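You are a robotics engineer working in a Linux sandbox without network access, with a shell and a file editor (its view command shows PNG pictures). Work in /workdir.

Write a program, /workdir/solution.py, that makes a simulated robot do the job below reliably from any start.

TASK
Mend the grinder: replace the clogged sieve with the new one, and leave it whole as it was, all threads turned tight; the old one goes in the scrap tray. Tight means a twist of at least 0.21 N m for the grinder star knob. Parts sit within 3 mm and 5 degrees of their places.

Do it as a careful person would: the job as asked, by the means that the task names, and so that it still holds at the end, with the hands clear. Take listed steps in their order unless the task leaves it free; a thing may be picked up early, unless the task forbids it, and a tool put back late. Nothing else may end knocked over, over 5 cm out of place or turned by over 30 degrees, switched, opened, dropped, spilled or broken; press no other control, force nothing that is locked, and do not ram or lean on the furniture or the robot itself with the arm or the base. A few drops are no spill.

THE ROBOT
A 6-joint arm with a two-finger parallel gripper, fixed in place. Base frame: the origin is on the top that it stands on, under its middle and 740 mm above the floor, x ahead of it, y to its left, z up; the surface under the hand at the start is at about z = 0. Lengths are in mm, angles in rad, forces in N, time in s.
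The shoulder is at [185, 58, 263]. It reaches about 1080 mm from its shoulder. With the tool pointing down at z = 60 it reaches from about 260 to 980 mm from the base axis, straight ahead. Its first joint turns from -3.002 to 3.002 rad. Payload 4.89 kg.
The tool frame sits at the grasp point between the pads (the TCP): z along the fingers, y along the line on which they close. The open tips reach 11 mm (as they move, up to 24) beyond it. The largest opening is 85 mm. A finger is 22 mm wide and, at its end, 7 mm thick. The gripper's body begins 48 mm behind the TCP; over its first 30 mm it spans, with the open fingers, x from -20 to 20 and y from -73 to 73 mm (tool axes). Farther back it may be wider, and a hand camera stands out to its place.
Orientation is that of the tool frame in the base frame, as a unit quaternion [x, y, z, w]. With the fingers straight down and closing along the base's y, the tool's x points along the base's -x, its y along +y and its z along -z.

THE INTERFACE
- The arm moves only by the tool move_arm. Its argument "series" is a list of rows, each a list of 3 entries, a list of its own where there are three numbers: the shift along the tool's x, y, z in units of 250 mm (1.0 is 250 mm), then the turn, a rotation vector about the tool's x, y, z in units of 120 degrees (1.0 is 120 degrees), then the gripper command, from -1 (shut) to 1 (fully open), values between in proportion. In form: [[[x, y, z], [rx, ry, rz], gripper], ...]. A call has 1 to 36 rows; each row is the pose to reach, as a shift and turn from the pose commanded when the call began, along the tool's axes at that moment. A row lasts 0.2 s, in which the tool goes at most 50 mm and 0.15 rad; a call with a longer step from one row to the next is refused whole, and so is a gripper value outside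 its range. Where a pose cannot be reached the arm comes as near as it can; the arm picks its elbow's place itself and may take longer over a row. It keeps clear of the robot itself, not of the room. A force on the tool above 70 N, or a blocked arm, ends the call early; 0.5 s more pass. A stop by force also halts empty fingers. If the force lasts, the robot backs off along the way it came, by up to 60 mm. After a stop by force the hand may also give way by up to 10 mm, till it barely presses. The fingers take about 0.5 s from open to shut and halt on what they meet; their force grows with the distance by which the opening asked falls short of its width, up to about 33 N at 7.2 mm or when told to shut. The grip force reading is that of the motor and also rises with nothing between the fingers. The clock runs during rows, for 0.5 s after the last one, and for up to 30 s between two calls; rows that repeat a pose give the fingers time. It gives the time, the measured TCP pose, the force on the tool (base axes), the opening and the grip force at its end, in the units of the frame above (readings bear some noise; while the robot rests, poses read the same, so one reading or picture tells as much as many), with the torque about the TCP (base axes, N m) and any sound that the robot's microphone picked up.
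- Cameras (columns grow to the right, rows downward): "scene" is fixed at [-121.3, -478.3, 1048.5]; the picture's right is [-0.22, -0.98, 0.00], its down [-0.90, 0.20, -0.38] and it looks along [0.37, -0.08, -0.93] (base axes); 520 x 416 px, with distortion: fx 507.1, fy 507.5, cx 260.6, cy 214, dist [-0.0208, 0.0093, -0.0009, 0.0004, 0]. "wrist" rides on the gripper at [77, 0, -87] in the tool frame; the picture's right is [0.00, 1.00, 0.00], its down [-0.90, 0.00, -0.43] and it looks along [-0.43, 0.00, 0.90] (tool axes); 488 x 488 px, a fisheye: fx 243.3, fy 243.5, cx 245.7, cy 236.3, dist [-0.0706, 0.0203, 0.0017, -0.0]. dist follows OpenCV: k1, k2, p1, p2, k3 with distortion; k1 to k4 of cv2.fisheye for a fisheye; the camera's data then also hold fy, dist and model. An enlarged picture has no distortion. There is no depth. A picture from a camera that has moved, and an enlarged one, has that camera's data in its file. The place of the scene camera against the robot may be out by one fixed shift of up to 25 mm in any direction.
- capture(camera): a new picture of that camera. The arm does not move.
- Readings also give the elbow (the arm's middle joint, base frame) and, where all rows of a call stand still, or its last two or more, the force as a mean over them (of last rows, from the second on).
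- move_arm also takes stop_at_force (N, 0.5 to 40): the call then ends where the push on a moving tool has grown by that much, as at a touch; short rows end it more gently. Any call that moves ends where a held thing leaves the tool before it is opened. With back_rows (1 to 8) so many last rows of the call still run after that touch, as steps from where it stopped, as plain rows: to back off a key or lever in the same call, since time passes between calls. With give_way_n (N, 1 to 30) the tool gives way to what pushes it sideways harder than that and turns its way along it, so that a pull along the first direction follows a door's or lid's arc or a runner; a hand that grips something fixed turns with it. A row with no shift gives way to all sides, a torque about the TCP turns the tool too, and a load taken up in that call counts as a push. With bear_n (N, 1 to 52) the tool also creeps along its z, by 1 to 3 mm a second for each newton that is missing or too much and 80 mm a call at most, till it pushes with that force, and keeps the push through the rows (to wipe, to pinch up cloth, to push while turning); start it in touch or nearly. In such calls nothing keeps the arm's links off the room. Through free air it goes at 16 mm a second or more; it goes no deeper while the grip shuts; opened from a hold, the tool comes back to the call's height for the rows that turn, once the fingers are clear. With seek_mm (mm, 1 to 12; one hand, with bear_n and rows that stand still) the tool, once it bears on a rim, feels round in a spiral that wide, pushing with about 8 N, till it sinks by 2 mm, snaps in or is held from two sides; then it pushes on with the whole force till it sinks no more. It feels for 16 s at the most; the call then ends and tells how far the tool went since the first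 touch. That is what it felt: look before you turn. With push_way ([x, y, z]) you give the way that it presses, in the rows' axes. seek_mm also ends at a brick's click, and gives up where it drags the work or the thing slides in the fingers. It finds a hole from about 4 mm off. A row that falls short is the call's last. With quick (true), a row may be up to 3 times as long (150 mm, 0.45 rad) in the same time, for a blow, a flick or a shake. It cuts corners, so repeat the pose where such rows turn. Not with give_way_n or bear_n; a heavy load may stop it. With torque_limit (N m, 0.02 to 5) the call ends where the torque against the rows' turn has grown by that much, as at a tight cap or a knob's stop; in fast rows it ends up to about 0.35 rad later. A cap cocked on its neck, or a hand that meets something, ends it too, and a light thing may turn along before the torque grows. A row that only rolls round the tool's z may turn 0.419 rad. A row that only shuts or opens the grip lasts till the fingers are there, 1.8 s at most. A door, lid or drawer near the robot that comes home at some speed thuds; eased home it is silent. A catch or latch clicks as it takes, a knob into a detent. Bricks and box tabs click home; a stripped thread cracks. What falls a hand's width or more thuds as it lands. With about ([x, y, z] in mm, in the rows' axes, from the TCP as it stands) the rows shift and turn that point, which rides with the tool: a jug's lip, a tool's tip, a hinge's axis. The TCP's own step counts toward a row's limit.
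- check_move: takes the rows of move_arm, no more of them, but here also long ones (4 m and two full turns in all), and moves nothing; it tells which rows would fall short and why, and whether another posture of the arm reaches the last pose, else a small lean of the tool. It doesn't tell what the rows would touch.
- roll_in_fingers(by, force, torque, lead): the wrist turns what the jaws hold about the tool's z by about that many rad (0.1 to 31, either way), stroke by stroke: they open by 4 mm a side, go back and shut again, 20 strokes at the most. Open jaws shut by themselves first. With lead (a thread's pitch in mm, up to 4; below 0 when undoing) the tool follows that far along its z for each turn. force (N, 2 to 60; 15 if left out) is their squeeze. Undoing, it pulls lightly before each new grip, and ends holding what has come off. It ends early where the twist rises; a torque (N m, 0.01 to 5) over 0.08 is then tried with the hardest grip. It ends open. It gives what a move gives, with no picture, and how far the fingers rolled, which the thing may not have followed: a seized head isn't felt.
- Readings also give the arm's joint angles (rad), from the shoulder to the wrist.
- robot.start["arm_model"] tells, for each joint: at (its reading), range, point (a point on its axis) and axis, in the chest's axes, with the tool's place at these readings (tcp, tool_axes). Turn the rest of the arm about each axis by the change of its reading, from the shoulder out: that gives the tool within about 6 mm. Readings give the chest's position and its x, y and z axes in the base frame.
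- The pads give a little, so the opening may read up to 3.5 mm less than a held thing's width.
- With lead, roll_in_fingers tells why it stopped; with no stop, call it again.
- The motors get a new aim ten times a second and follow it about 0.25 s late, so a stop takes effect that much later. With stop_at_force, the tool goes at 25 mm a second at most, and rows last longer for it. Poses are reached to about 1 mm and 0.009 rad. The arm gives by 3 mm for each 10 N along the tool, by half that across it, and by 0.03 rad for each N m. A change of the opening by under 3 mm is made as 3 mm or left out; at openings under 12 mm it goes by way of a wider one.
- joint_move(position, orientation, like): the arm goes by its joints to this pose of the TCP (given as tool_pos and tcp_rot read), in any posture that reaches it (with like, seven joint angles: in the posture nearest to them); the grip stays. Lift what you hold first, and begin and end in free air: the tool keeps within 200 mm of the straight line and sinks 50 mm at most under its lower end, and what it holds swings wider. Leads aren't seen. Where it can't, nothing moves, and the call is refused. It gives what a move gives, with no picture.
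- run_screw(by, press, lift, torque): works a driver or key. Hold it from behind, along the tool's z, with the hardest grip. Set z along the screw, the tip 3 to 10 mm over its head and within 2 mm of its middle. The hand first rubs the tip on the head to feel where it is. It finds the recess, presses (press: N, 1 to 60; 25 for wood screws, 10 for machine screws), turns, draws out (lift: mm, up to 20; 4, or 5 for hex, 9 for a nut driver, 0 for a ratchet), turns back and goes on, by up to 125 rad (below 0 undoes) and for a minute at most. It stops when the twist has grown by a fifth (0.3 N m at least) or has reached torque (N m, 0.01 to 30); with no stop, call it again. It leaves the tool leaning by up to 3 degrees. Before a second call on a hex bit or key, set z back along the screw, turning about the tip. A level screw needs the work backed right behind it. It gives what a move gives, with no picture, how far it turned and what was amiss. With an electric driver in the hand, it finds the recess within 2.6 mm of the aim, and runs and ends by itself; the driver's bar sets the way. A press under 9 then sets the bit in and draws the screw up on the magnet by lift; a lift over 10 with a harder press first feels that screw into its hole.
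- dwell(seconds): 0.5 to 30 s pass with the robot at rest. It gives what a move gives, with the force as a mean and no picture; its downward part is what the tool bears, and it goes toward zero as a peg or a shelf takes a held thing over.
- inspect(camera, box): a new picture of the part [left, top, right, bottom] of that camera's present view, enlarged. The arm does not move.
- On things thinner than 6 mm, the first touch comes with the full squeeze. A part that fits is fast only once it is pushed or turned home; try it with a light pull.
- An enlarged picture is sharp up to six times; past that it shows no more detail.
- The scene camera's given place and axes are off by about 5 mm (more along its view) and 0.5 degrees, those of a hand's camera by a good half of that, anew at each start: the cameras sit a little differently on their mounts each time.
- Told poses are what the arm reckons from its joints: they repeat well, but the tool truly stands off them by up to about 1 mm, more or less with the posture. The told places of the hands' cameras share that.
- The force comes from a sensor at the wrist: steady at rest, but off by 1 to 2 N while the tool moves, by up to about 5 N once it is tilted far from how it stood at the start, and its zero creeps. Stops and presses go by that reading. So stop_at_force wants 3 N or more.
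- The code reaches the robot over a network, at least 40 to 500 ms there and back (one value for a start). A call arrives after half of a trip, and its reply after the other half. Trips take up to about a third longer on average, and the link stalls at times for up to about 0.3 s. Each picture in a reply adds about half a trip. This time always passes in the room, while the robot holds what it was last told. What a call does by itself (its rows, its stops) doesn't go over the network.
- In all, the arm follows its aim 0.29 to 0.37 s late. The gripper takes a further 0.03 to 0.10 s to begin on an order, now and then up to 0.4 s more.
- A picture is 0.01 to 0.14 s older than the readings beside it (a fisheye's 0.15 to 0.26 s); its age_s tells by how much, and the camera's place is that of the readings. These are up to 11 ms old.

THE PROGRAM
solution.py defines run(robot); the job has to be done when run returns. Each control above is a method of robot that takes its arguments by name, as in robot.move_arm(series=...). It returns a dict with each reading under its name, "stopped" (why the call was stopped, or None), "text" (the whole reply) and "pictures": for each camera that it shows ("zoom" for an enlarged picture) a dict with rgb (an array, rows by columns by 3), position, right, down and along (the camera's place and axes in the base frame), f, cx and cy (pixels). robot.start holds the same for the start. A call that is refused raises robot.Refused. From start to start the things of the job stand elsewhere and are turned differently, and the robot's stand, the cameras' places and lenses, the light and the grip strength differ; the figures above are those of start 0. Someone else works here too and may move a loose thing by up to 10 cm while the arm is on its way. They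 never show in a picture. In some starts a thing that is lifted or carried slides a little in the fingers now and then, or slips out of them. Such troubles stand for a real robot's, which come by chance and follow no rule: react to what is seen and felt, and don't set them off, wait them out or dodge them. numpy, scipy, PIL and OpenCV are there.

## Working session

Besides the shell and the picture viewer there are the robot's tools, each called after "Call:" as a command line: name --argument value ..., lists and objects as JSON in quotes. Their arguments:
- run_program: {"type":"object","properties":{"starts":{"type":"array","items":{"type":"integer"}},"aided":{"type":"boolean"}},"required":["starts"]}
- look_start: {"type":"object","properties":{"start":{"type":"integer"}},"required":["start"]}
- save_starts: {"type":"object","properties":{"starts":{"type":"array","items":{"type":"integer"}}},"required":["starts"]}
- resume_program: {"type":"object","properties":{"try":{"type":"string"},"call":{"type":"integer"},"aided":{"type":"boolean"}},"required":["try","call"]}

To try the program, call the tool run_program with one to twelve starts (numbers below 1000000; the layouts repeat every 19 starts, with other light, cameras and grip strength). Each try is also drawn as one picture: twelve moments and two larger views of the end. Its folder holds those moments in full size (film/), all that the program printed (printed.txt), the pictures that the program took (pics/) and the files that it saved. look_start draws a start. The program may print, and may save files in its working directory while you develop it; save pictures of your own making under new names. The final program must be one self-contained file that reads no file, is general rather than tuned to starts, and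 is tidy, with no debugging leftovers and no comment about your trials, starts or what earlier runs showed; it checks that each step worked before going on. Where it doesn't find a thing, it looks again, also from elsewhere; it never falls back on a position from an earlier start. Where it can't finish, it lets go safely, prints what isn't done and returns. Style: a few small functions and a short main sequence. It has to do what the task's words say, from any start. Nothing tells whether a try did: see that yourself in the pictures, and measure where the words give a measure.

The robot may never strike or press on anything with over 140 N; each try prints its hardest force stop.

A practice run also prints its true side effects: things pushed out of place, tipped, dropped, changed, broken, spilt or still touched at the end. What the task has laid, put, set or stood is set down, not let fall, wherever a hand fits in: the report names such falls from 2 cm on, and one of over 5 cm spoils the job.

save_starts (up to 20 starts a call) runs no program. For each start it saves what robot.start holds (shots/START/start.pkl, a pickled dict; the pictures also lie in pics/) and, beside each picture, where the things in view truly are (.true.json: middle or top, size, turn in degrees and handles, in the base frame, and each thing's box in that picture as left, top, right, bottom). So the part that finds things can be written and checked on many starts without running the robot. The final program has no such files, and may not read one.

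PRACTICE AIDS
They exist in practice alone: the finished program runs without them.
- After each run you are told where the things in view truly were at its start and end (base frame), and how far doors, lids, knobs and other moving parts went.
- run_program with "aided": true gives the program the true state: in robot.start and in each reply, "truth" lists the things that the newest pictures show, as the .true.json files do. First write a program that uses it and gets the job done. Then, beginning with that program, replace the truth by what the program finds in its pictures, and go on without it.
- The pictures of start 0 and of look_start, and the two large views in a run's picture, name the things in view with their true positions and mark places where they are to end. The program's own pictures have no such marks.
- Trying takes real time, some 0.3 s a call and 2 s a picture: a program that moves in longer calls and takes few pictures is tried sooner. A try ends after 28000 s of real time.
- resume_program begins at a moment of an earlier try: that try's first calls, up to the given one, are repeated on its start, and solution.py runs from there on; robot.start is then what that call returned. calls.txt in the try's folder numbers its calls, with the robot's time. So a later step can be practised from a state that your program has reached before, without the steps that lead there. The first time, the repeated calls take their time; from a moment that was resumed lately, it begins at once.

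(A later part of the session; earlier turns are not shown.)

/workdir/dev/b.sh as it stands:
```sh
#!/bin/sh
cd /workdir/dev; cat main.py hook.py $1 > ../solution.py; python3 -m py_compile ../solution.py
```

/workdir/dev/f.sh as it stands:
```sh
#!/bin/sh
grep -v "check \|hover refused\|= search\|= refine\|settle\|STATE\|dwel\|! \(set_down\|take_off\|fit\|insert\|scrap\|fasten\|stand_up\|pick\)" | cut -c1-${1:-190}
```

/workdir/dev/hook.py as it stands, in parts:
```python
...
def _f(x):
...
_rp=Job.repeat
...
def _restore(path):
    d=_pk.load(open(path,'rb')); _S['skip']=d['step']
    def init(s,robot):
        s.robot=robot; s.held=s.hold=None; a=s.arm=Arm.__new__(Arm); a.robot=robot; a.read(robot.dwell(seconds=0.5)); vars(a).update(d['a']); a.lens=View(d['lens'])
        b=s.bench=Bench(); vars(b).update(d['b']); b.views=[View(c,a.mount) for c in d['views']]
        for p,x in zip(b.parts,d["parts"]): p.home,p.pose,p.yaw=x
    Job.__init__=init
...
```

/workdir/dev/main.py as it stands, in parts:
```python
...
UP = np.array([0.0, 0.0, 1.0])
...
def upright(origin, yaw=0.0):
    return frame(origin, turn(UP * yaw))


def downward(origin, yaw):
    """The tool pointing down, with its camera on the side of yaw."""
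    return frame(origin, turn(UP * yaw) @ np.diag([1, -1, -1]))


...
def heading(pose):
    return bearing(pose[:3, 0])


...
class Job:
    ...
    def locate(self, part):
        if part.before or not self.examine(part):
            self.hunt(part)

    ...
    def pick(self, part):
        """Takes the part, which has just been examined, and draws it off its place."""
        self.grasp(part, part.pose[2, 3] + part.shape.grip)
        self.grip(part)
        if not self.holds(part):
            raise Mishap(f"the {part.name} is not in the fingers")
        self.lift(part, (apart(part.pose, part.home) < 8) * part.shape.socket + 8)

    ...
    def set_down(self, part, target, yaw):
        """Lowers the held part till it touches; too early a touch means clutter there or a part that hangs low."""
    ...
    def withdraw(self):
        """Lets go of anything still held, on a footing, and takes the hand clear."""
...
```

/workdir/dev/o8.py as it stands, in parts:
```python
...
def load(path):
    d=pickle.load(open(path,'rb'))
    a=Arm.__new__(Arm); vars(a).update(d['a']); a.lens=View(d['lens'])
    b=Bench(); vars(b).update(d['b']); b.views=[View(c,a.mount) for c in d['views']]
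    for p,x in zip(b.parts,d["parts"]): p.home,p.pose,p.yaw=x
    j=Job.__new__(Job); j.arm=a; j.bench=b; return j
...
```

```bash
cd /workdir; cat runs/055_start201/log.txt | sh dev/f.sh 150 | grep -v "capt\|insp" | head -60
```

```text
  469.4 > set_down  star knob 2@<272.5 -560.6 96.0 y-90.2 l0.0> <271.8 -421.0 0.0 y0.0 l0.0> 1.48
  469.4  > carry  star knob 2@<272.5 -560.6 96.0 y-90.2 l0.0> <271.8 -421.0 30.0 y84.9 l0.4>
  472.2  #3 move {'stop_at_force': 4} p[271.9, -421.1, 30.3] F[0.2, 0.4, 0.9] T-0.01 w29.5 stopped in row 2: the force on the tool changed by as much 
  472.2  > release  star knob 2@<271.8 -421.0 0.0 y0.0 l0.0>
  473.4   #4 move  p[271.9, -421.1, 30.2] F[0.2, 0.3, 0.3] T0.00 w41.5  
  475.5   #5 move {'stop_at_force': 10} p[271.8, -420.6, 60.2] F[0.5, 0.6, -1.0] T-0.02 w41.5  
  475.5 > locate  star knob 2@<271.8 -421.0 0.0 y0.0 l0.0>
  475.5  > examine  star knob 2@<271.8 -421.0 0.0 y0.0 l0.0>
  479.2  = examine  -> True
  479.2 > pick  star knob 2@<271.1 -420.7 0.7 y30.6 l0.0>
  479.2  > grasp  star knob 2@<271.1 -420.7 0.7 y30.6 l0.0> 30.23
  482.1   #12 move {'stop_at_force': 8} p[271.9, -421.1, 75.2] F[0.2, 0.8, 0.0] T0.00 w41.5  
  489.1   #17 move {'stop_at_force': 6} p[270.9, -420.6, 30.3] F[0.3, 0.7, -0.7] T0.00 w41.5  
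  489.1  > grip  star knob 2@<271.1 -420.7 0.7 y30.6 l0.0>
  490.4   #18 move  p[270.9, -420.7, 30.3] F[0.5, 0.5, -0.5] T0.01 w29.5  
  491.6  #19 move {'stop_at_force': 20} p[270.7, -420.7, 38.4] F[0.3, 0.4, -1.4] T-0.02 w29.5  
  491.6 > set_down  star knob 2@<271.1 -420.7 0.7 y30.6 l0.0> <202.4 -390.1 0.0 y0.0 l0.0> 1.48
  491.6  > carry  star knob 2@<271.1 -420.7 0.7 y30.6 l0.0> <202.2 -390.0 29.6 y84.6 l0.3>
  494.9   #20 move  p[202.3, -390.3, 65.8] F[1.0, 0.5, 1.5] T-0.01 w0.0 stopped in row 12: the held thing left the tool; the command 
  494.9  ! carry Mishap: stopped in row 12: the held thing left the tool; the commanded pose is now the measured one
  494.9 > recover 
  494.9  > let_go 
  496.0   #21 move  p[202.3, -390.3, 66.2] F[0.7, 0.1, 0.9] T-0.01 w8.0  
  498.9  #23 move {'stop_at_force': 20} p[202.5, -389.7, 115.9] F[0.2, 0.8, -0.9] T-0.02 w8.0  
  500.4  #24 move  p[202.4, -389.7, 115.8] F[0.1, 1.0, -0.9] T-0.02 w85.2  
  500.4 > locate  star knob 2@<202.5 -390.3 2.0 y30.6 l0.0>
  500.4  > hunt  star knob 2@<202.5 -390.3 2.0 y30.6 l0.0>
  500.4   > survey 
  521.8   = spot_changes [v2 v3 v4] -> [[271.19, -560.399, 120.5] [199.19, -365.399, 10.5] [220.19, -425.399, 10.5] [304.19, -563.399, 10.5] [226.19, 
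  521.8   > scrutinize  star knob 2@<202.5 -390.3 2.0 y30.6 l0.0> [226.19, -383.399, 10.5]
  546.3    = spot_lying [v9 v10 v11] -> [0.18 <240.3 -393.1 27.7 y118.9 l105.7>] (16s)
  546.3   = scrutinize  -> [0 -]
  546.3   > scrutinize  star knob 2@<202.5 -390.3 2.0 y30.6 l0.0> [199.19, -365.399, 10.5]
  587.4    = spot_lying [v12 v13 v14] -> [0.22 <225.2 -364.4 6.2 y-33.7 l71.0>] (16s)
  587.4   = scrutinize  -> [0 -]
  587.4   > scrutinize  star knob 2@<202.5 -390.3 2.0 y30.6 l0.0> [220.19, -425.399, 10.5]
  628.4    = spot_lying [v15 v16 v17] -> [0.29 <204.6 -440.7 5.5 y9.0 l60.1>] (17s)
  628.4   = scrutinize  -> [0 -]
  628.4   > scrutinize  star knob 2@<202.5 -390.3 2.0 y30.6 l0.0> [271.19, -560.399, 120.5]
  667.9    = spot_lying [v18 v19 v20] -> [0.37 <296.9 -593.1 99.5 y87.2 l103.0>] (24s)
  667.9   = scrutinize  -> [0.37 <296.9 -593.1 99.5 y87.2 l103.0>]
  667.9   > scrutinize  star knob 2@<202.5 -390.3 2.0 y30.6 l0.0> [304.19, -563.399, 10.5]
  715.8    = spot_lying [v21 v22 v23] -> [0.31 <325.4 -573.5 22.1 y111.8 l105.8>] (17s)
  715.8   = scrutinize  -> [0 -]
  715.8   > scrutinize  star knob 2@<202.5 -390.3 2.0 y30.6 l0.0> [202.49, -390.34, 12.5]
  757.8    = spot_lying [v24 v25 v26] -> [0.24 <174.8 -369.2 27.9 y48.8 l87.5>] (15s)
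  757.8   = scrutinize  -> [0 -]
  757.8   > scrutinize  star knob 2@<202.5 -390.3 2.0 y30.6 l0.0> [388.19, -434.399, 10.5]
  787.5    #131 move {'stop_at_force': 8} p[338.7, -468.5, 329.6] F[0.5, 0.6, -0.3] T-0.02 w85.2  
  792.2    #132 move {'stop_at_force': 8} p[338.6, -468.8, 234.9] F[0.3, 0.4, 0.9] T0.00 w85.2  
  798.0    #136 move {'stop_at_force': 8} p[338.3, -468.0, 329.9] F[0.9, 0.2, -0.8] T-0.03 w85.2  
  802.7    #137 move {'stop_at_force': 8} p[338.7, -468.3, 235.8] F[0.8, 0.8, 0.1] T-0.01 w85.2  
  808.4    #141 move {'stop_at_force': 8} p[338.6, -468.3, 329.8] F[1.0, 0.4, -0.6] T-0.03 w85.2  
  813.0    #142 move {'stop_at_force': 8} p[338.3, -468.4, 237.3] F[0.7, 0.0, 0.2] T-0.02 w85.2  
  813.0    = spot_lying [v27 v28 v29] -> [0.42 <372.3 -412.9 23.3 y-169.9 l108.1>] (16s)
  813.0   = scrutinize  -> [0.42 <372.3 -412.9 23.3 y-169.9 l108.1>]
  813.0   > scrutinize  star knob 2@<202.5 -390.3 2.0 y30.6 l0.0> [379.19, -407.399, 10.5]
  845.1    #151 move {'stop_at_force': 8} p[333.5, -447.0, 330.1] F[0.6, -0.1, -0.5] T-0.02 w85.2  
  849.8    #152 move {'stop_at_force': 8} p[333.6, -447.3, 235.6] F[1.1, 0.3, 0.3] T0.00 w85.2  
  855.6    #156 move {'stop_at_force': 8} p[333.7, -447.0, 330.0] F[0.9, 0.1, -0.9] T-0.03 w85.2  
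```

```bash
cd /workdir; grep "= scrutinize" runs/055_start201/log.txt | awk '{print $5,$6,$7,$8}' | tr '\n' ';'; echo
cat > dev/x_r201.py <<'EOF'

_restore('/workdir/runs/054_start201/state%s.pkl' % [l.split()[2] for l in open('/workdir/runs/054_start201/log.txt') if 'STATE' in l and 'take_off star knob 3' in l][0])
def _run(robot):
    job=Job(robot); arm,b=job.arm,job.bench; k=b.knobs[1]
    arm.aim=arm.plumb=downward(arm.pose[:3,3],heading(arm.pose)); arm.opening=0
    job.held,job.hold=k,np.linalg.inv(arm.pose)@upright(arm.pose[:3,3]-UP*30,0); k.pose=k.home
    first=[upright([*arm.pose[:2,3],0])]
    def step(k):
        if first: job.set_down(k,first.pop(),heading(arm.aim))
        job.locate(k)
    _rp(job,step,k)
    print('first test done',_f(k.pose))
    job.pick(k); first.append(upright([*b.knobs[0].pose[:2,3],0]))
    _rp(job,step,k)
    print('second test done',_f(k.pose))
    job.withdraw()
EOF
sh dev/b.sh x_r201.py
```

```text
[0 -]  ;[0 -]  ;[0 -]  ;[0.37 <296.9 -593.1 99.5;[0 -]  ;[0 -]  ;[0.42 <372.3 -412.9 23.3;[0.43 <371.4 -394.6 13.9;[0 -]  ;[0 -]  ;[0.43 <576.7 -506.1 13.2;[0.41 <216.1 -765.3 14.1;[0 -]  ;[0 -]  ;[0.35 <289.9 -538.6 127.6;[0.41 <371.8 -409.4 23.3;[0 -]  ;[0 -]  ;[0.44 <173.2 -766.8 18.5;[0.53 <360.4 -346.3 16.2;[0.47 <353.3 -321.1 18.7;[0.58 <352.0 -380.2 7.8;[0.40 <170.4 -766.6 19.5;[0.44 <394.2 -437.7 26.7;
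```

Call:
resume_program --try "051_start201" --call 198

```text
start 201: the program ran to its end; ended at 533 s after 41 calls; force stops 0; side effects: none; picture: runs/056_start201/film.png
truly, at the start (base frame, mm): new sieve middle [394.0, -642.0, 17.0], turned 118.0 degrees; feed throat middle [203.0, -560.0, 124.0], turned -90.0 degrees; grinder cover middle [218.0, -560.0, 128.0], turned -90.0 degrees; grinder star knob middle [273.0, -560.0, 101.0], turned -90.0 degrees; grinder star knob middle [168.0, -499.0, 101.0], turned -90.0 degrees; grinder star knob middle [168.0, -621.0, 101.0], turned -90.0 degrees; scrap tray top [198.0, -820.0, 4.0], turned -90.0 degrees; leaflet middle [430.0, -226.0, 133.0], turned -78.0 degrees
truly, at the end (base frame, mm): new sieve middle [394.0, -642.0, 17.0], turned 118.0 degrees; feed throat middle [203.0, -560.0, 124.0], turned -90.0 degrees; grinder cover middle [218.0, -560.0, 128.0], turned -90.0 degrees; grinder star knob middle [413.0, -570.0, 11.0], turned 40.0 degrees; grinder star knob middle [203.0, -390.0, 11.0], turned 6.0 degrees; grinder star knob middle [168.0, -621.0, 101.0], turned -90.0 degrees; scrap tray top [198.0, -820.0, 4.0], turned -90.0 degrees; scrap tray middle [198.0, -820.0, 14.0], turned -90.0 degrees
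first test done <270.5 -420.6 0.3 y30.6 l0.0>
498 #21 set_down the star knob 2 finds no footing
Trying again: the star knob 2 finds no footing
second test done <412.5 -570.4 0.9 y-14.5 l0.0>
end 532.7 calls 41 real 24
```

```bash
cd /workdir; cat runs/056_start201/log.txt | sh dev/f.sh 150 | grep -v "capt\|insp" | head -44
```

```text
  471.2 > set_down  star knob 2@<272.5 -560.6 96.0 y-90.2 l0.0> <271.8 -421.0 0.0 y0.0 l0.0> 1.48
  471.2  > carry  star knob 2@<272.5 -560.6 96.0 y-90.2 l0.0> <271.8 -421.0 30.0 y84.9 l0.4>
  474.5  #3 move {'stop_at_force': 4} p[271.9, -421.0, 23.9] F[0.4, 0.7, 0.4] T0.01 w29.2  
  475.5  #4 move {'stop_at_force': 4} p[271.8, -421.0, 23.9] F[-0.2, 0.8, 0.8] T0.00 w29.2 stopped in row 1: the force on the tool changed by as much 
  475.5  > release  star knob 2@<271.8 -421.0 0.0 y0.0 l0.0>
  476.7   #5 move  p[271.8, -421.0, 23.9] F[0.1, 1.0, 0.2] T0.01 w42.5  
  478.8   #6 move {'stop_at_force': 10} p[271.5, -420.8, 54.2] F[-0.4, 0.8, -1.3] T0.00 w42.5  
  478.8 > locate  star knob 2@<271.8 -421.0 0.0 y0.0 l0.0>
  478.8  > examine  star knob 2@<271.8 -421.0 0.0 y0.0 l0.0>
  482.2  = examine  -> True
  482.2 > pick  star knob 2@<270.5 -420.6 0.3 y30.6 l0.0>
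  482.2  > grasp  star knob 2@<270.5 -420.6 0.3 y30.6 l0.0> 29.80
  485.1   #13 move {'stop_at_force': 8} p[270.7, -420.1, 74.9] F[0.5, 0.8, -0.4] T0.00 w42.5  
  491.1   #17 move {'stop_at_force': 6} p[270.9, -420.5, 29.2] F[0.0, 1.3, 0.0] T0.00 w42.5  
  491.1  > grip  star knob 2@<270.5 -420.6 0.3 y30.6 l0.0>
  492.3   #18 move  p[270.8, -420.5, 29.5] F[-0.1, 0.6, -0.2] T0.00 w29.5  
  493.5  #19 move {'stop_at_force': 20} p[270.6, -420.3, 37.5] F[0.4, 0.5, -1.0] T-0.02 w29.5  
  493.5 > set_down  star knob 2@<270.5 -420.6 0.3 y30.6 l0.0> <202.4 -390.1 0.0 y0.0 l0.0> 1.48
  493.5  > carry  star knob 2@<270.5 -420.6 0.3 y30.6 l0.0> <202.6 -390.0 29.2 y84.7 l0.3>
  498.2  #21 move {'stop_at_force': 4} p[203.0, -389.2, 50.6] F[0.7, 0.6, -0.2] T-0.01 w29.5 stopped in row 1: the force on the tool changed by as muc
  498.2 > recover 
  499.3  #22 move {'stop_at_force': 20} p[203.0, -390.1, 56.4] F[0.5, 0.0, -0.9] T-0.03 w29.5  
  499.3  > free_place  star knob 2@<270.5 -420.6 0.3 y30.6 l0.0>
  499.3  = free_place  -> <412.2 -570.4 0.0 y30.6 l0.0>
  499.3  > set_down  star knob 2@<270.5 -420.6 0.3 y30.6 l0.0> <412.2 -570.4 0.0 y30.6 l0.0> 0.70
  499.3   > carry  star knob 2@<270.5 -420.6 0.3 y30.6 l0.0> <412.5 -570.6 50.6 y39.8 l0.3>
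  511.2   #27 move {'stop_at_force': 4} p[412.4, -570.9, 42.6] F[0.6, 0.3, -0.3] T-0.01 w29.2  
  512.8   #28 move {'stop_at_force': 4} p[412.8, -570.1, 27.0] F[0.1, 0.5, 1.0] T-0.01 w29.2 stopped in row 1: the force on the tool changed by as muc
  512.8   > release  star knob 2@<412.2 -570.4 0.0 y-14.5 l0.0>
  514.1    #29 move  p[412.8, -570.1, 27.0] F[0.2, 0.4, -0.1] T0.00 w42.5  
  516.2    #30 move {'stop_at_force': 10} p[412.8, -570.3, 57.1] F[0.4, 0.4, -1.1] T-0.02 w42.5  
  516.2 > locate  star knob 2@<412.2 -570.4 0.0 y-14.5 l0.0>
  516.2  > examine  star knob 2@<412.2 -570.4 0.0 y-14.5 l0.0>
  519.6  = examine  -> True
  519.6 > withdraw 
  519.6  > let_go 
  521.1   #36 move  p[412.7, -571.1, 89.6] F[0.5, 0.4, -1.0] T-0.02 w50.5  
  527.9  #38 move {'stop_at_force': 20} p[413.2, -570.9, 235.2] F[0.8, 0.2, -0.8] T-0.02 w50.5  
```

```bash
cd /workdir; cp dev/main.py dev/main_v7.py; cp dev/main.py solution.py; python3 -c "import solution"; python3 dev/unused.py; grep -c "dev hook" solution.py
```

```text
30 longest function
0
```

Call:
run_program --starts '[208,209,210,211,212,213,214,215,216,217,218,219]' --aided false

```text
start 208: the program ran to its end; ended at 2266 s after 926 calls; force stops 0; side effects: none; picture: runs/057_start208/film.png
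truly, at the start (base frame, mm): new sieve middle [465.0, -290.0, 17.0], turned 121.0 degrees; feed throat middle [610.0, -252.0, 124.0], turned -45.0 degrees; grinder cover middle [621.0, -242.0, 128.0], turned -45.0 degrees; grinder star knob middle [660.0, -203.0, 101.0], turned -45.0 degrees; grinder star knob middle [543.0, -234.0, 101.0], turned -45.0 degrees; grinder star knob middle [628.0, -320.0, 101.0], turned -45.0 degrees; scrap tray top [791.0, -440.0, 4.0], turned -45.0 degrees
truly, at the end (base frame, mm): feed throat middle [611.0, -253.0, 124.0], turned -46.0 degrees; grinder cover middle [621.0, -242.0, 128.0], turned -45.0 degrees; grinder star knob middle [660.0, -203.0, 100.0], turned -119.0 degrees; grinder star knob middle [543.0, -234.0, 100.0], turned 4.0 degrees; grinder star knob middle [628.0, -320.0, 100.0], turned 39.0 degrees; clogged sieve middle [790.0, -440.0, 21.0], turned -45.0 degrees; scrap tray top [791.0, -440.0, 4.0], turned -45.0 degrees; scrap tray middle [791.0, -440.0, 14.0], turned -45.0 degrees; leaflet middle [537.0, 117.0, 133.0], turned -43.0 degrees
Trying again: the star knob 3 is not in the fingers
The grinder is mended.

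start 209: the program ran to its end; ended at 1788 s after 795 calls; force stops 0; side effects: none; picture: runs/057_start209/film.png
truly, at the start (base frame, mm): new sieve middle [400.0, -652.0, 17.0], turned 114.0 degrees; grinder cover middle [268.0, -610.0, 128.0], turned -90.0 degrees; grinder star knob middle [323.0, -610.0, 101.0], turned -90.0 degrees; grinder star knob middle [218.0, -549.0, 101.0], turned -90.0 degrees; grinder star knob middle [218.0, -671.0, 101.0], turned -90.0 degrees; scrap tray top [248.0, -870.0, 4.0], turned -90.0 degrees; leaflet middle [474.0, -296.0, 133.0], turned -97.0 degrees
truly, at the end (base frame, mm): feed throat middle [252.0, -610.0, 124.0], turned -90.0 degrees; grinder cover middle [268.0, -610.0, 128.0], turned -90.0 degrees; grinder star knob middle [323.0, -610.0, 100.0], turned -55.0 degrees; grinder star knob middle [218.0, -549.0, 100.0], turned -78.0 degrees; grinder star knob middle [218.0, -671.0, 100.0], turned -7.0 degrees; clogged sieve middle [247.0, -870.0, 21.0], turned -90.0 degrees; scrap tray top [248.0, -870.0, 4.0], turned -90.0 degrees; scrap tray middle [248.0, -870.0, 14.0], turned -90.0 degrees
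The grinder is mended.

start 210: the program ran to its end; ended at 1964 s after 798 calls; force stops 0; side effects: none; picture: runs/057_start210/film.png
truly, at the start (base frame, mm): new sieve middle [475.0, -111.0, 17.0], turned -14.0 degrees; grinder cover middle [621.0, -242.0, 128.0], turned -45.0 degrees; grinder star knob middle [660.0, -203.0, 101.0], turned -45.0 degrees; grinder star knob middle [543.0, -234.0, 101.0], turned -45.0 degrees; grinder star knob middle [628.0, -320.0, 101.0], turned -45.0 degrees; scrap tray top [791.0, -440.0, 4.0], turned -45.0 degrees
truly, at the end (base frame, mm): feed throat middle [611.0, -253.0, 124.0], turned -46.0 degrees; grinder cover middle [621.0, -241.0, 128.0], turned -45.0 degrees; grinder star knob middle [660.0, -203.0, 100.0], turned -21.0 degrees; grinder star knob middle [543.0, -234.0, 100.0], turned 137.0 degrees; grinder star knob middle [628.0, -320.0, 100.0], turned -74.0 degrees; clogged sieve middle [790.0, -441.0, 21.0], turned -45.0 degrees; scrap tray top [791.0, -440.0, 4.0], turned -45.0 degrees; scrap tray middle [791.0, -440.0, 14.0], turned -45.0 degrees; leaflet middle [618.0, 113.0, 133.0], turned -42.0 degrees
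The grinder is mended.

start 211: the program ran to its end; ended at 1791 s after 795 calls; force stops 0; side effects: none; picture: runs/057_start211/film.png
truly, at the start (base frame, mm): new sieve middle [481.0, 88.0, 17.0], turned -158.0 degrees; feed throat middle [610.0, 153.0, 124.0], turned 0.0 degrees; grinder cover middle [610.0, 168.0, 128.0], turned 0.0 degrees; grinder star knob middle [610.0, 223.0, 101.0], turned 0.0 degrees; grinder star knob middle [549.0, 118.0, 101.0], turned 0.0 degrees; grinder star knob middle [671.0, 118.0, 101.0], turned 0.0 degrees; scrap tray top [870.0, 148.0, 4.0], turned 0.0 degrees
truly, at the end (base frame, mm): feed throat middle [611.0, 153.0, 124.0], turned 0.0 degrees; grinder cover middle [610.0, 169.0, 128.0], turned 0.0 degrees; grinder star knob middle [610.0, 223.0, 100.0], turned 33.0 degrees; grinder star knob middle [549.0, 118.0, 100.0], turned 56.0 degrees; grinder star knob middle [671.0, 118.0, 100.0], turned 148.0 degrees; clogged sieve middle [870.0, 149.0, 21.0], turned 6.0 degrees; scrap tray top [870.0, 148.0, 4.0], turned 0.0 degrees; leaflet middle [353.0, 369.0, 133.0], turned -1.0 degrees; scrap tray middle [870.0, 148.0, 14.0], turned 0.0 degrees
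The grinder is mended.

start 212: the program ran to its end; ended at 1786 s after 807 calls; force stops 0; side effects: none; picture: runs/057_start212/film.png
truly, at the start (base frame, mm): new sieve middle [256.0, -263.0, 17.0], turned 65.0 degrees; feed throat middle [203.0, -510.0, 124.0], turned -90.0 degrees; grinder cover middle [218.0, -510.0, 128.0], turned -90.0 degrees; grinder star knob middle [273.0, -510.0, 101.0], turned -90.0 degrees; grinder star knob middle [168.0, -449.0, 101.0], turned -90.0 degrees; grinder star knob middle [168.0, -571.0, 101.0], turned -90.0 degrees; scrap tray top [198.0, -770.0, 4.0], turned -90.0 degrees; leaflet middle [464.0, -193.0, 133.0], turned -81.0 degrees
truly, at the end (base frame, mm): feed throat middle [202.0, -510.0, 124.0], turned -90.0 degrees; grinder cover middle [218.0, -510.0, 128.0], turned -90.0 degrees; grinder star knob middle [273.0, -510.0, 100.0], turned -36.0 degrees; grinder star knob middle [168.0, -449.0, 100.0], turned -10.0 degrees; grinder star knob middle [168.0, -571.0, 100.0], turned 33.0 degrees; clogged sieve middle [199.0, -771.0, 21.0], turned -90.0 degrees; scrap tray top [198.0, -770.0, 4.0], turned -90.0 degrees; scrap tray middle [198.0, -770.0, 14.0], turned -90.0 degrees
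The grinder is mended.

start 213: the program ran to its end; ended at 2076 s after 899 calls; force stops 0; side effects: none; picture: runs/057_start213/film.png
truly, at the start (base frame, mm): new sieve middle [221.0, -400.0, 17.0], turned 174.0 degrees; feed throat middle [253.0, -610.0, 124.0], turned -90.0 degrees; grinder cover middle [268.0, -610.0, 128.0], turned -90.0 degrees; grinder star knob middle [323.0, -610.0, 101.0], turned -90.0 degrees; grinder star knob middle [218.0, -549.0, 101.0], turned -90.0 degrees; grinder star knob middle [218.0, -671.0, 101.0], turned -90.0 degrees; scrap tray top [248.0, -870.0, 4.0], turned -90.0 degrees; leaflet middle [535.0, -351.0, 133.0], turned -91.0 degrees
truly, at the end (base frame, mm): feed throat middle [253.0, -611.0, 124.0], turned -94.0 degrees; grinder cover middle [268.0, -610.0, 128.0], turned -90.0 degrees; grinder star knob middle [323.0, -610.0, 100.0], turned -115.0 degrees; grinder star knob middle [218.0, -549.0, 100.0], turned 125.0 degrees; grinder star knob middle [218.0, -671.0, 100.0], turned -108.0 degrees; clogged sieve middle [247.0, -871.0, 21.0], turned -90.0 degrees; scrap tray top [248.0, -870.0, 4.0], turned -90.0 degrees; scrap tray middle [248.0, -870.0, 14.0], turned -90.0 degrees
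Trying again: the star knob 3 is not in the fingers
The grinder is mended.

start 214: the program ran to its end; ended at 2451 s after 889 calls; force stops 0; side effects: none; picture: runs/057_start214/film.png
truly, at the start (base frame, mm): new sieve middle [292.0, -298.0, 17.0], turned -119.0 degrees; feed throat middle [253.0, -610.0, 124.0], turned -90.0 degrees; grinder cover middle [268.0, -610.0, 128.0], turned -90.0 degrees; grinder star knob middle [323.0, -610.0, 101.0], turned -90.0 degrees; grinder star knob middle [218.0, -549.0, 101.0], turned -90.0 degrees; grinder star knob middle [218.0, -671.0, 101.0], turned -90.0 degrees; scrap tray top [248.0, -870.0, 4.0], turned -90.0 degrees; leaflet middle [513.0, -439.0, 133.0], turned -90.0 degrees
truly, at the end (base frame, mm): feed throat middle [253.0, -610.0, 124.0], turned -90.0 degrees; grinder cover middle [269.0, -610.0, 128.0], turned -90.0 degrees; grinder star knob middle [323.0, -610.0, 100.0], turned 84.0 degrees; grinder star knob middle [218.0, -549.0, 100.0], turned 88.0 degrees; grinder star knob middle [218.0, -671.0, 100.0], turned -106.0 degrees; clogged sieve middle [248.0, -869.0, 21.0], turned -90.0 degrees; scrap tray top [248.0, -870.0, 4.0], turned -90.0 degrees; leaflet middle [513.0, -439.0, 133.0], turned -90.0 degrees; scrap tray middle [248.0, -870.0, 14.0], turned -90.0 degrees
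Trying again: the new sieve is not in the fingers
The grinder is mended.

start 215: the program ran to its end; ended at 1241 s after 556 calls; force stops 0; side effects: none; picture: runs/057_start215/film.png
truly, at the start (base frame, mm): new sieve middle [234.0, -371.0, 17.0], turned -105.0 degrees; grinder cover middle [550.0, -312.0, 128.0], turned -45.0 degrees; grinder star knob middle [589.0, -274.0, 101.0], turned -45.0 degrees; grinder star knob middle [472.0, -305.0, 101.0], turned -45.0 degrees; grinder star knob middle [558.0, -391.0, 101.0], turned -45.0 degrees; scrap tray top [720.0, -510.0, 4.0], turned -45.0 degrees; scrap tray middle [720.0, -510.0, 14.0], turned -45.0 degrees
truly, at the end (base frame, mm): new sieve middle [540.0, -323.0, 99.0], turned -105.0 degrees; feed throat middle [540.0, -323.0, 124.0], turned -46.0 degrees; grinder cover middle [776.0, -111.0, 46.0], turned -48.0 degrees; grinder star knob middle [679.0, -222.0, 11.0], turned -25.0 degrees; grinder star knob middle [400.0, -263.0, 11.0], turned 21.0 degrees; grinder star knob middle [578.0, -482.0, 11.0], turned 135.0 degrees; clogged sieve middle [721.0, -510.0, 21.0], turned -45.0 degrees; scrap tray top [720.0, -511.0, 4.0], turned -45.0 degrees; scrap tray middle [720.0, -511.0, 14.0], turned -45.0 degrees; leaflet middle [521.0, 44.0, 133.0], turned -45.0 degrees
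Trying again: a pose is out of reach
Trying again: a pose is out of reach
Trying again: a pose is out of reach
Trying again: a pose is out of reach
Trying again: a pose is out of reach
Stopped because a pose is out of reach. Not done: fit the cover; fasten the star knob 1; fasten the star knob 2; fasten the star knob 3

start 216: the program ran to its end; ended at 1851 s after 800 calls; force stops 0; side effects: none; picture: runs/057_start216/film.png
truly, at the start (base frame, mm): new sieve middle [385.0, -624.0, 17.0], turned 53.0 degrees; feed throat middle [203.0, -560.0, 124.0], turned -90.0 degrees; grinder cover middle [218.0, -560.0, 128.0], turned -90.0 degrees; grinder star knob middle [273.0, -560.0, 101.0], turned -90.0 degrees; grinder star knob middle [168.0, -499.0, 101.0], turned -90.0 degrees; grinder star knob middle [168.0, -621.0, 101.0], turned -90.0 degrees; scrap tray top [198.0, -820.0, 4.0], turned -90.0 degrees; leaflet middle [426.0, -275.0, 133.0], turned -89.0 degrees
truly, at the end (base frame, mm): feed throat middle [203.0, -560.0, 124.0], turned -90.0 degrees; grinder cover middle [218.0, -560.0, 128.0], turned -90.0 degrees; grinder star knob middle [273.0, -560.0, 100.0], turned -90.0 degrees; grinder star knob middle [168.0, -499.0, 100.0], turned 140.0 degrees; grinder star knob middle [168.0, -621.0, 100.0], turned -59.0 degrees; clogged sieve middle [197.0, -821.0, 21.0], turned -90.0 degrees; scrap tray top [198.0, -820.0, 4.0], turned -90.0 degrees; scrap tray middle [198.0, -820.0, 14.0], turned -90.0 degrees; leaflet middle [426.0, -275.0, 133.0], turned -89.0 degrees
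The grinder is mended.

start 217: the program ran to its end; ended at 2100 s after 827 calls; force stops 0; side effects: none; picture: runs/057_start217/film.png
truly, at the start (base frame, mm): new sieve middle [279.0, -405.0, 17.0], turned 109.0 degrees; feed throat middle [253.0, -610.0, 124.0], turned -90.0 degrees; grinder cover middle [268.0, -610.0, 128.0], turned -90.0 degrees; grinder star knob middle [323.0, -610.0, 101.0], turned -90.0 degrees; grinder star knob middle [218.0, -549.0, 101.0], turned -90.0 degrees; grinder star knob middle [218.0, -671.0, 101.0], turned -90.0 degrees; scrap tray top [248.0, -870.0, 4.0], turned -90.0 degrees; leaflet middle [542.0, -397.0, 133.0], turned -89.0 degrees
truly, at the end (base frame, mm): feed throat middle [253.0, -610.0, 124.0], turned -90.0 degrees; grinder cover middle [268.0, -610.0, 128.0], turned -90.0 degrees; grinder star knob middle [323.0, -610.0, 100.0], turned -79.0 degrees; grinder star knob middle [218.0, -549.0, 100.0], turned -82.0 degrees; grinder star knob middle [218.0, -671.0, 100.0], turned -111.0 degrees; clogged sieve middle [246.0, -871.0, 21.0], turned -90.0 degrees; scrap tray top [248.0, -870.0, 4.0], turned -90.0 degrees; scrap tray middle [248.0, -870.0, 14.0], turned -90.0 degrees; leaflet middle [542.0, -397.0, 133.0], turned -89.0 degrees
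The grinder is mended.

start 218: the program ran to its end; ended at 1913 s after 828 calls; force stops 0; side effects: none; picture: runs/057_start218/film.png
truly, at the start (base frame, mm): new sieve middle [441.0, -191.0, 17.0], turned 76.0 degrees; feed throat middle [610.0, -252.0, 124.0], turned -45.0 degrees; grinder cover middle [621.0, -242.0, 128.0], turned -45.0 degrees; grinder star knob middle [660.0, -203.0, 101.0], turned -45.0 degrees; grinder star knob middle [543.0, -234.0, 101.0], turned -45.0 degrees; grinder star knob middle [628.0, -320.0, 101.0], turned -45.0 degrees; scrap tray top [791.0, -440.0, 4.0], turned -45.0 degrees; leaflet middle [476.0, 104.0, 133.0], turned -45.0 degrees
truly, at the end (base frame, mm): feed throat middle [610.0, -253.0, 124.0], turned -45.0 degrees; grinder cover middle [621.0, -242.0, 128.0], turned -45.0 degrees; grinder star knob middle [660.0, -203.0, 100.0], turned 29.0 degrees; grinder star knob middle [543.0, -234.0, 100.0], turned 24.0 degrees; grinder star knob middle [628.0, -320.0, 100.0], turned 13.0 degrees; clogged sieve middle [792.0, -440.0, 21.0], turned -45.0 degrees; scrap tray top [791.0, -440.0, 4.0], turned -45.0 degrees; scrap tray middle [791.0, -440.0, 14.0], turned -45.0 degrees
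The grinder is mended.

start 219: the program ran to its end; ended at 1952 s after 788 calls; force stops 0; side effects: none; picture: runs/057_start219/film.png
truly, at the start (base frame, mm): new sieve middle [307.0, -420.0, 17.0], turned -101.0 degrees; feed throat middle [253.0, -560.0, 124.0], turned -90.0 degrees; grinder cover middle [268.0, -560.0, 128.0], turned -90.0 degrees; grinder star knob middle [323.0, -560.0, 101.0], turned -90.0 degrees; grinder star knob middle [218.0, -499.0, 101.0], turned -90.0 degrees; grinder star knob middle [218.0, -621.0, 101.0], turned -90.0 degrees; scrap tray top [248.0, -820.0, 4.0], turned -90.0 degrees; leaflet middle [501.0, -293.0, 133.0], turned -96.0 degrees
truly, at the end (base frame, mm): feed throat middle [252.0, -560.0, 124.0], turned -90.0 degrees; grinder cover middle [268.0, -561.0, 128.0], turned -90.0 degrees; grinder star knob middle [323.0, -560.0, 100.0], turned 102.0 degrees; grinder star knob middle [218.0, -499.0, 100.0], turned 103.0 degrees; grinder star knob middle [218.0, -621.0, 100.0], turned -117.0 degrees; clogged sieve middle [248.0, -820.0, 21.0], turned -90.0 degrees; scrap tray top [248.0, -820.0, 4.0], turned -90.0 degrees; scrap tray middle [248.0, -820.0, 14.0], turned -90.0 degrees; leaflet middle [501.0, -293.0, 133.0], turned -96.0 degrees
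The grinder is mended.
```

```bash
cd /workdir/runs/057_start215; awk '$1>=500' calls.txt | awk '{printf "%s %s %s; ",$1,$2,substr($4,1,5)}'; echo; python3 - <<'EOF'
import glob, cv2, numpy as np, json
fs=sorted(glob.glob('pics/*_zoom.png'), key=lambda f:int(f.split('/')[1].split('_')[0]))
fs=[f for f in fs if 300<=int(f.split('/')[1].split('_')[0])]
T=[]
for f in fs:
    im=cv2.resize(cv2.imread(f),(200,200),interpolation=cv2.INTER_AREA)
    j=json.load(open(f.replace('.png','.json')))
    cv2.putText(im,f.split('/')[1].split('_')[0]+' %d %d %d'%tuple(j['position']),(2,12),0,0.4,(0,255,255),1)
    T.append(im)
while len(T)%6: T.append(T[0]*0)
cv2.imwrite('/workdir/dev/a.png',np.vstack([np.hstack(T[i:i+6]) for i in range(0,len(T),6)]))
EOF
```

```text
500 1085.4 captu; 501 1086.7 move_; 502 1090.6 move_; 503 1091.8 move_; 504 1091.9 captu; 505 1093.2 move_; 506 1097.6 move_; 507 1098.7 move_; 508 1098.9 captu; 509 1099.3 check; 510 1100.5 move_; 511 1105.4 move_; 512 1106.8 move_; 513 1106.9 inspe; 514 1109.2 move_; 515 1110.3 move_; 516 1111.5 move_; 517 1114.6 move_; 518 1115.8 move_; 519 1115.9 captu; 520 1117.2 move_; 521 1121.1 move_; 522 1122.3 move_; 523 1122.4 captu; 524 1123.7 move_; 525 1127.8 move_; 526 1129.0 move_; 527 1129.1 captu; 528 1159.3 check; 529 1160.5 move_; 530 1173.8 move_; 531 1178.6 move_; 532 1178.7 inspe; 533 1179.8 check; 534 1181.3 move_; 535 1184.7 move_; 536 1186.5 move_; 537 1186.6 inspe; 538 1188.8 move_; 539 1190.4 move_; 540 1191.5 move_; 541 1194.3 move_; 542 1195.6 move_; 543 1196.9 move_; 544 1200.0 move_; 545 1200.9 move_; 546 1201.9 move_; 547 1202.8 move_; 548 1203.8 move_; 549 1204.8 move_; 550 1225.4 move_; 551 1226.7 move_; 552 1226.8 check; 553 1233.6 move_; 554 1235.1 move_; 555 1239.7 move_; 556 1240.8 move_; 
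```

View /workdir/dev/a.png

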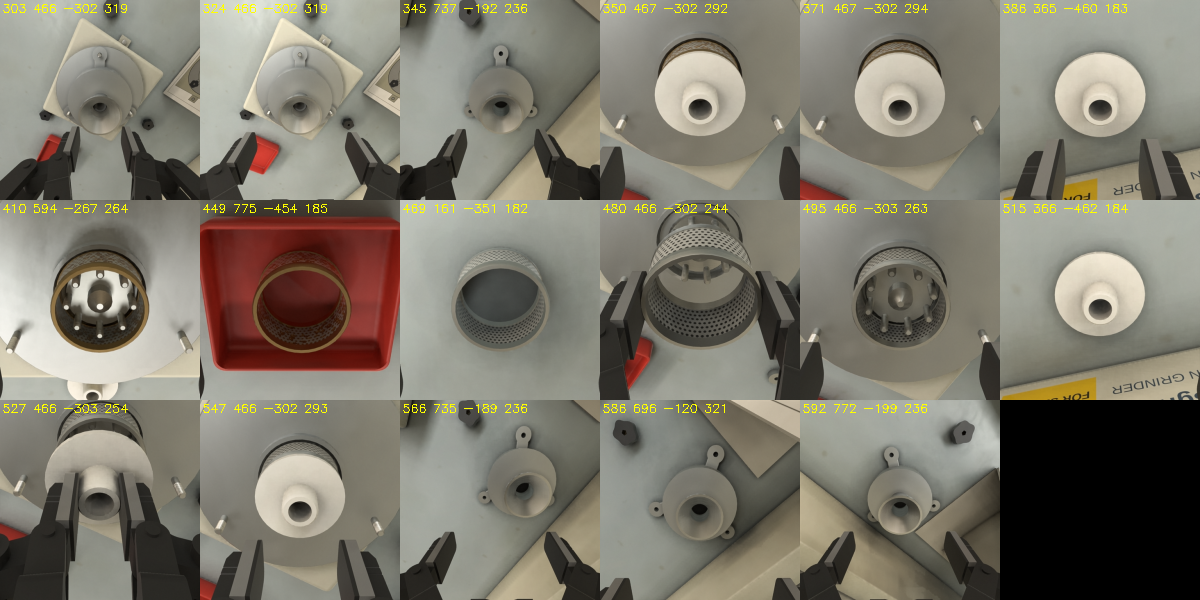

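View /workdir/runs/057_start215/film.png

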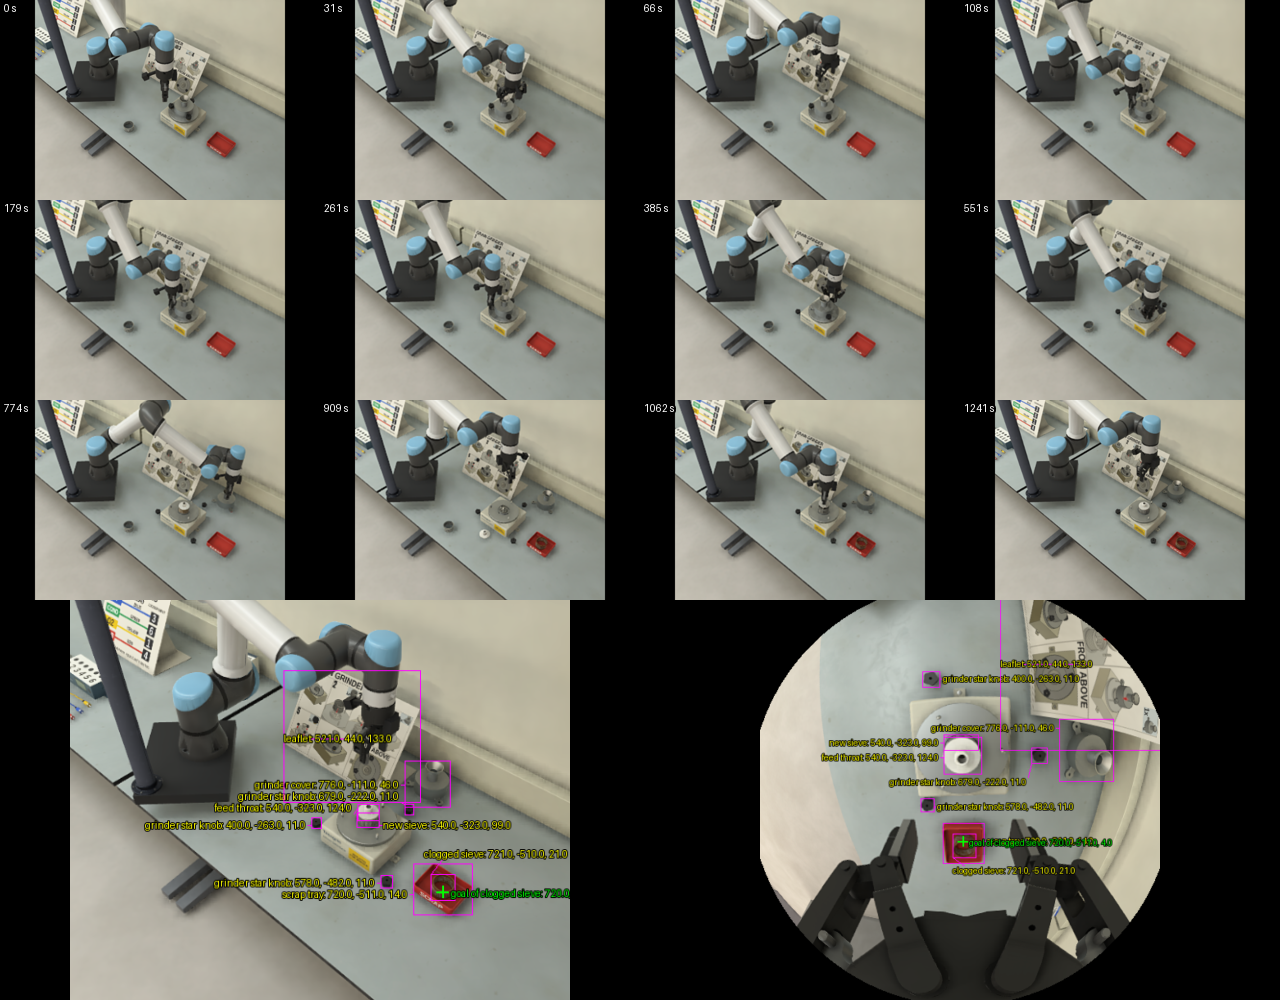

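```bash
cd /workdir; cat > solution.py <<'EOF'
def run(robot):
    print(robot.start["text"][:1500])
EOF
```

```text
(no output)
```

Call:
resume_program --try "057_start215" --call 544

```text
start 215: the program ran to its end; ended at 1200 s after 0 calls; force stops 0; side effects: gm cover is still touched; picture: runs/058_start215/film.png
truly, at the start (base frame, mm): new sieve middle [234.0, -371.0, 17.0], turned -105.0 degrees; grinder cover middle [550.0, -312.0, 128.0], turned -45.0 degrees; grinder star knob middle [589.0, -274.0, 101.0], turned -45.0 degrees; grinder star knob middle [472.0, -305.0, 101.0], turned -45.0 degrees; grinder star knob middle [558.0, -391.0, 101.0], turned -45.0 degrees; scrap tray top [720.0, -510.0, 4.0], turned -45.0 degrees; scrap tray middle [720.0, -510.0, 14.0], turned -45.0 degrees
truly, at the end (base frame, mm): new sieve middle [540.0, -323.0, 99.0], turned -105.0 degrees; feed throat middle [540.0, -323.0, 124.0], turned -46.0 degrees; grinder cover middle [781.0, -111.0, 526.0], turned -48.0 degrees; grinder star knob middle [679.0, -222.0, 11.0], turned -25.0 degrees; grinder star knob middle [400.0, -263.0, 11.0], turned 21.0 degrees; grinder star knob middle [578.0, -482.0, 11.0], turned 135.0 degrees; clogged sieve middle [721.0, -510.0, 21.0], turned -45.0 degrees; scrap tray top [720.0, -511.0, 4.0], turned -45.0 degrees
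clock: 1200.0
tool_pos: [770.1, -120.4, 569.9]
tcp_rot: [-0.706, 0.708, -0.004, 0.001]
ft_force: [-0.4, 0.0, -3.2]
torque: [0.01, -0.05, 0.01]
gripper_width: 54.3
grasp_force: 32.4
joint angles: [-0.354, 0.826, 0.0, 0.021, 0.853, 1.573, -1.922]
elbow: [354.8, -102.0, 551.2]
out of reach, approached as far as the arm can: row 11 (row 11: joint 3 at its end (1 is at the shoulder); short by 24.0 mm and 0.0 rad)
joints allow a turn about the tool's z of: [4.887, -1.047]
chest position: [-0.2, 0.0, 263.0]
chest axes: [[1.0, 0.0, -0.0001], [0.0, 1.0, 0.0], [0.0001, 0.0, 1.0]]
```

Call:
resume_program --try "057_start215" --call 545

```text
start 215: the program ran to its end; ended at 1201 s after 0 calls; force stops 0; side effects: gm cover is still touched; picture: runs/059_start215/film.png
truly, at the start (base frame, mm): new sieve middle [234.0, -371.0, 17.0], turned -105.0 degrees; grinder cover middle [550.0, -312.0, 128.0], turned -45.0 degrees; grinder star knob middle [589.0, -274.0, 101.0], turned -45.0 degrees; grinder star knob middle [472.0, -305.0, 101.0], turned -45.0 degrees; grinder star knob middle [558.0, -391.0, 101.0], turned -45.0 degrees; scrap tray top [720.0, -510.0, 4.0], turned -45.0 degrees; scrap tray middle [720.0, -510.0, 14.0], turned -45.0 degrees
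truly, at the end (base frame, mm): new sieve middle [540.0, -323.0, 99.0], turned -105.0 degrees; feed throat middle [540.0, -323.0, 124.0], turned -46.0 degrees; grinder cover middle [781.0, -111.0, 528.0], turned -48.0 degrees; grinder star knob middle [679.0, -222.0, 11.0], turned -25.0 degrees; grinder star knob middle [400.0, -263.0, 11.0], turned 21.0 degrees; grinder star knob middle [578.0, -482.0, 11.0], turned 135.0 degrees; clogged sieve middle [721.0, -510.0, 21.0], turned -45.0 degrees; scrap tray top [720.0, -511.0, 4.0], turned -45.0 degrees
clock: 1200.9
tool_pos: [769.3, -120.4, 571.8]
tcp_rot: [-0.706, 0.708, -0.005, 0.001]
ft_force: [0.0, -0.5, -3.2]
torque: [0.08, 0.01, 0.01]
gripper_width: 54.3
grasp_force: 32.4
joint angles: [-0.354, 0.822, 0.0, 0.021, 0.853, 1.573, -1.922]
elbow: [353.8, -102.0, 552.2]
out of reach, approached as far as the arm can: row 1 (row 1: joint 3 at its end (1 is at the shoulder); short by 17.0 mm and 0.0 rad)
joints allow a turn about the tool's z of: [4.887, -1.047]
chest position: [-0.2, 0.0, 263.0]
chest axes: [[1.0, 0.0, -0.0001], [0.0, 1.0, 0.0], [0.0001, 0.0, 1.0]]
```

Call:
resume_program --try "057_start215" --call 543

```text
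start 215: the program ran to its end; ended at 1197 s after 0 calls; force stops 0; side effects: gm cover is still touched; picture: runs/060_start215/film.png
truly, at the start (base frame, mm): new sieve middle [234.0, -371.0, 17.0], turned -105.0 degrees; grinder cover middle [550.0, -312.0, 128.0], turned -45.0 degrees; grinder star knob middle [589.0, -274.0, 101.0], turned -45.0 degrees; grinder star knob middle [472.0, -305.0, 101.0], turned -45.0 degrees; grinder star knob middle [558.0, -391.0, 101.0], turned -45.0 degrees; scrap tray top [720.0, -510.0, 4.0], turned -45.0 degrees; scrap tray middle [720.0, -510.0, 14.0], turned -45.0 degrees
truly, at the end (base frame, mm): new sieve middle [540.0, -323.0, 99.0], turned -105.0 degrees; feed throat middle [540.0, -323.0, 124.0], turned -46.0 degrees; grinder cover middle [783.0, -113.0, 54.0], turned -48.0 degrees; grinder star knob middle [679.0, -222.0, 11.0], turned -25.0 degrees; grinder star knob middle [400.0, -263.0, 11.0], turned 21.0 degrees; grinder star knob middle [578.0, -482.0, 11.0], turned 135.0 degrees; clogged sieve middle [721.0, -510.0, 21.0], turned -45.0 degrees; scrap tray top [720.0, -511.0, 4.0], turned -45.0 degrees; leaflet middle [521.0, 44.0, 133.0], turned -45.0 degrees; scrap tray middle [720.0, -511.0, 14.0], turned -45.0 degrees
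clock: 1196.9
tool_pos: [771.7, -123.4, 97.7]
tcp_rot: [-0.706, 0.708, -0.002, 0.0]
ft_force: [-0.2, -0.6, -3.8]
torque: [0.08, -0.01, 0.0]
gripper_width: 54.3
grasp_force: 32.4
joint angles: [-0.358, 0.759, 0.0, 1.443, 2.208, 1.573, -1.925]
elbow: [336.8, -96.0, 571.2]
joints allow a turn about the tool's z of: [4.887, -1.047]
chest position: [-0.2, 0.0, 263.0]
chest axes: [[1.0, 0.0, -0.0001], [0.0, 1.0, 0.0], [0.0001, 0.0, 1.0]]
```

```bash
cd /workdir; cp dev/main.py solution.py
```

```text
(no output)
```

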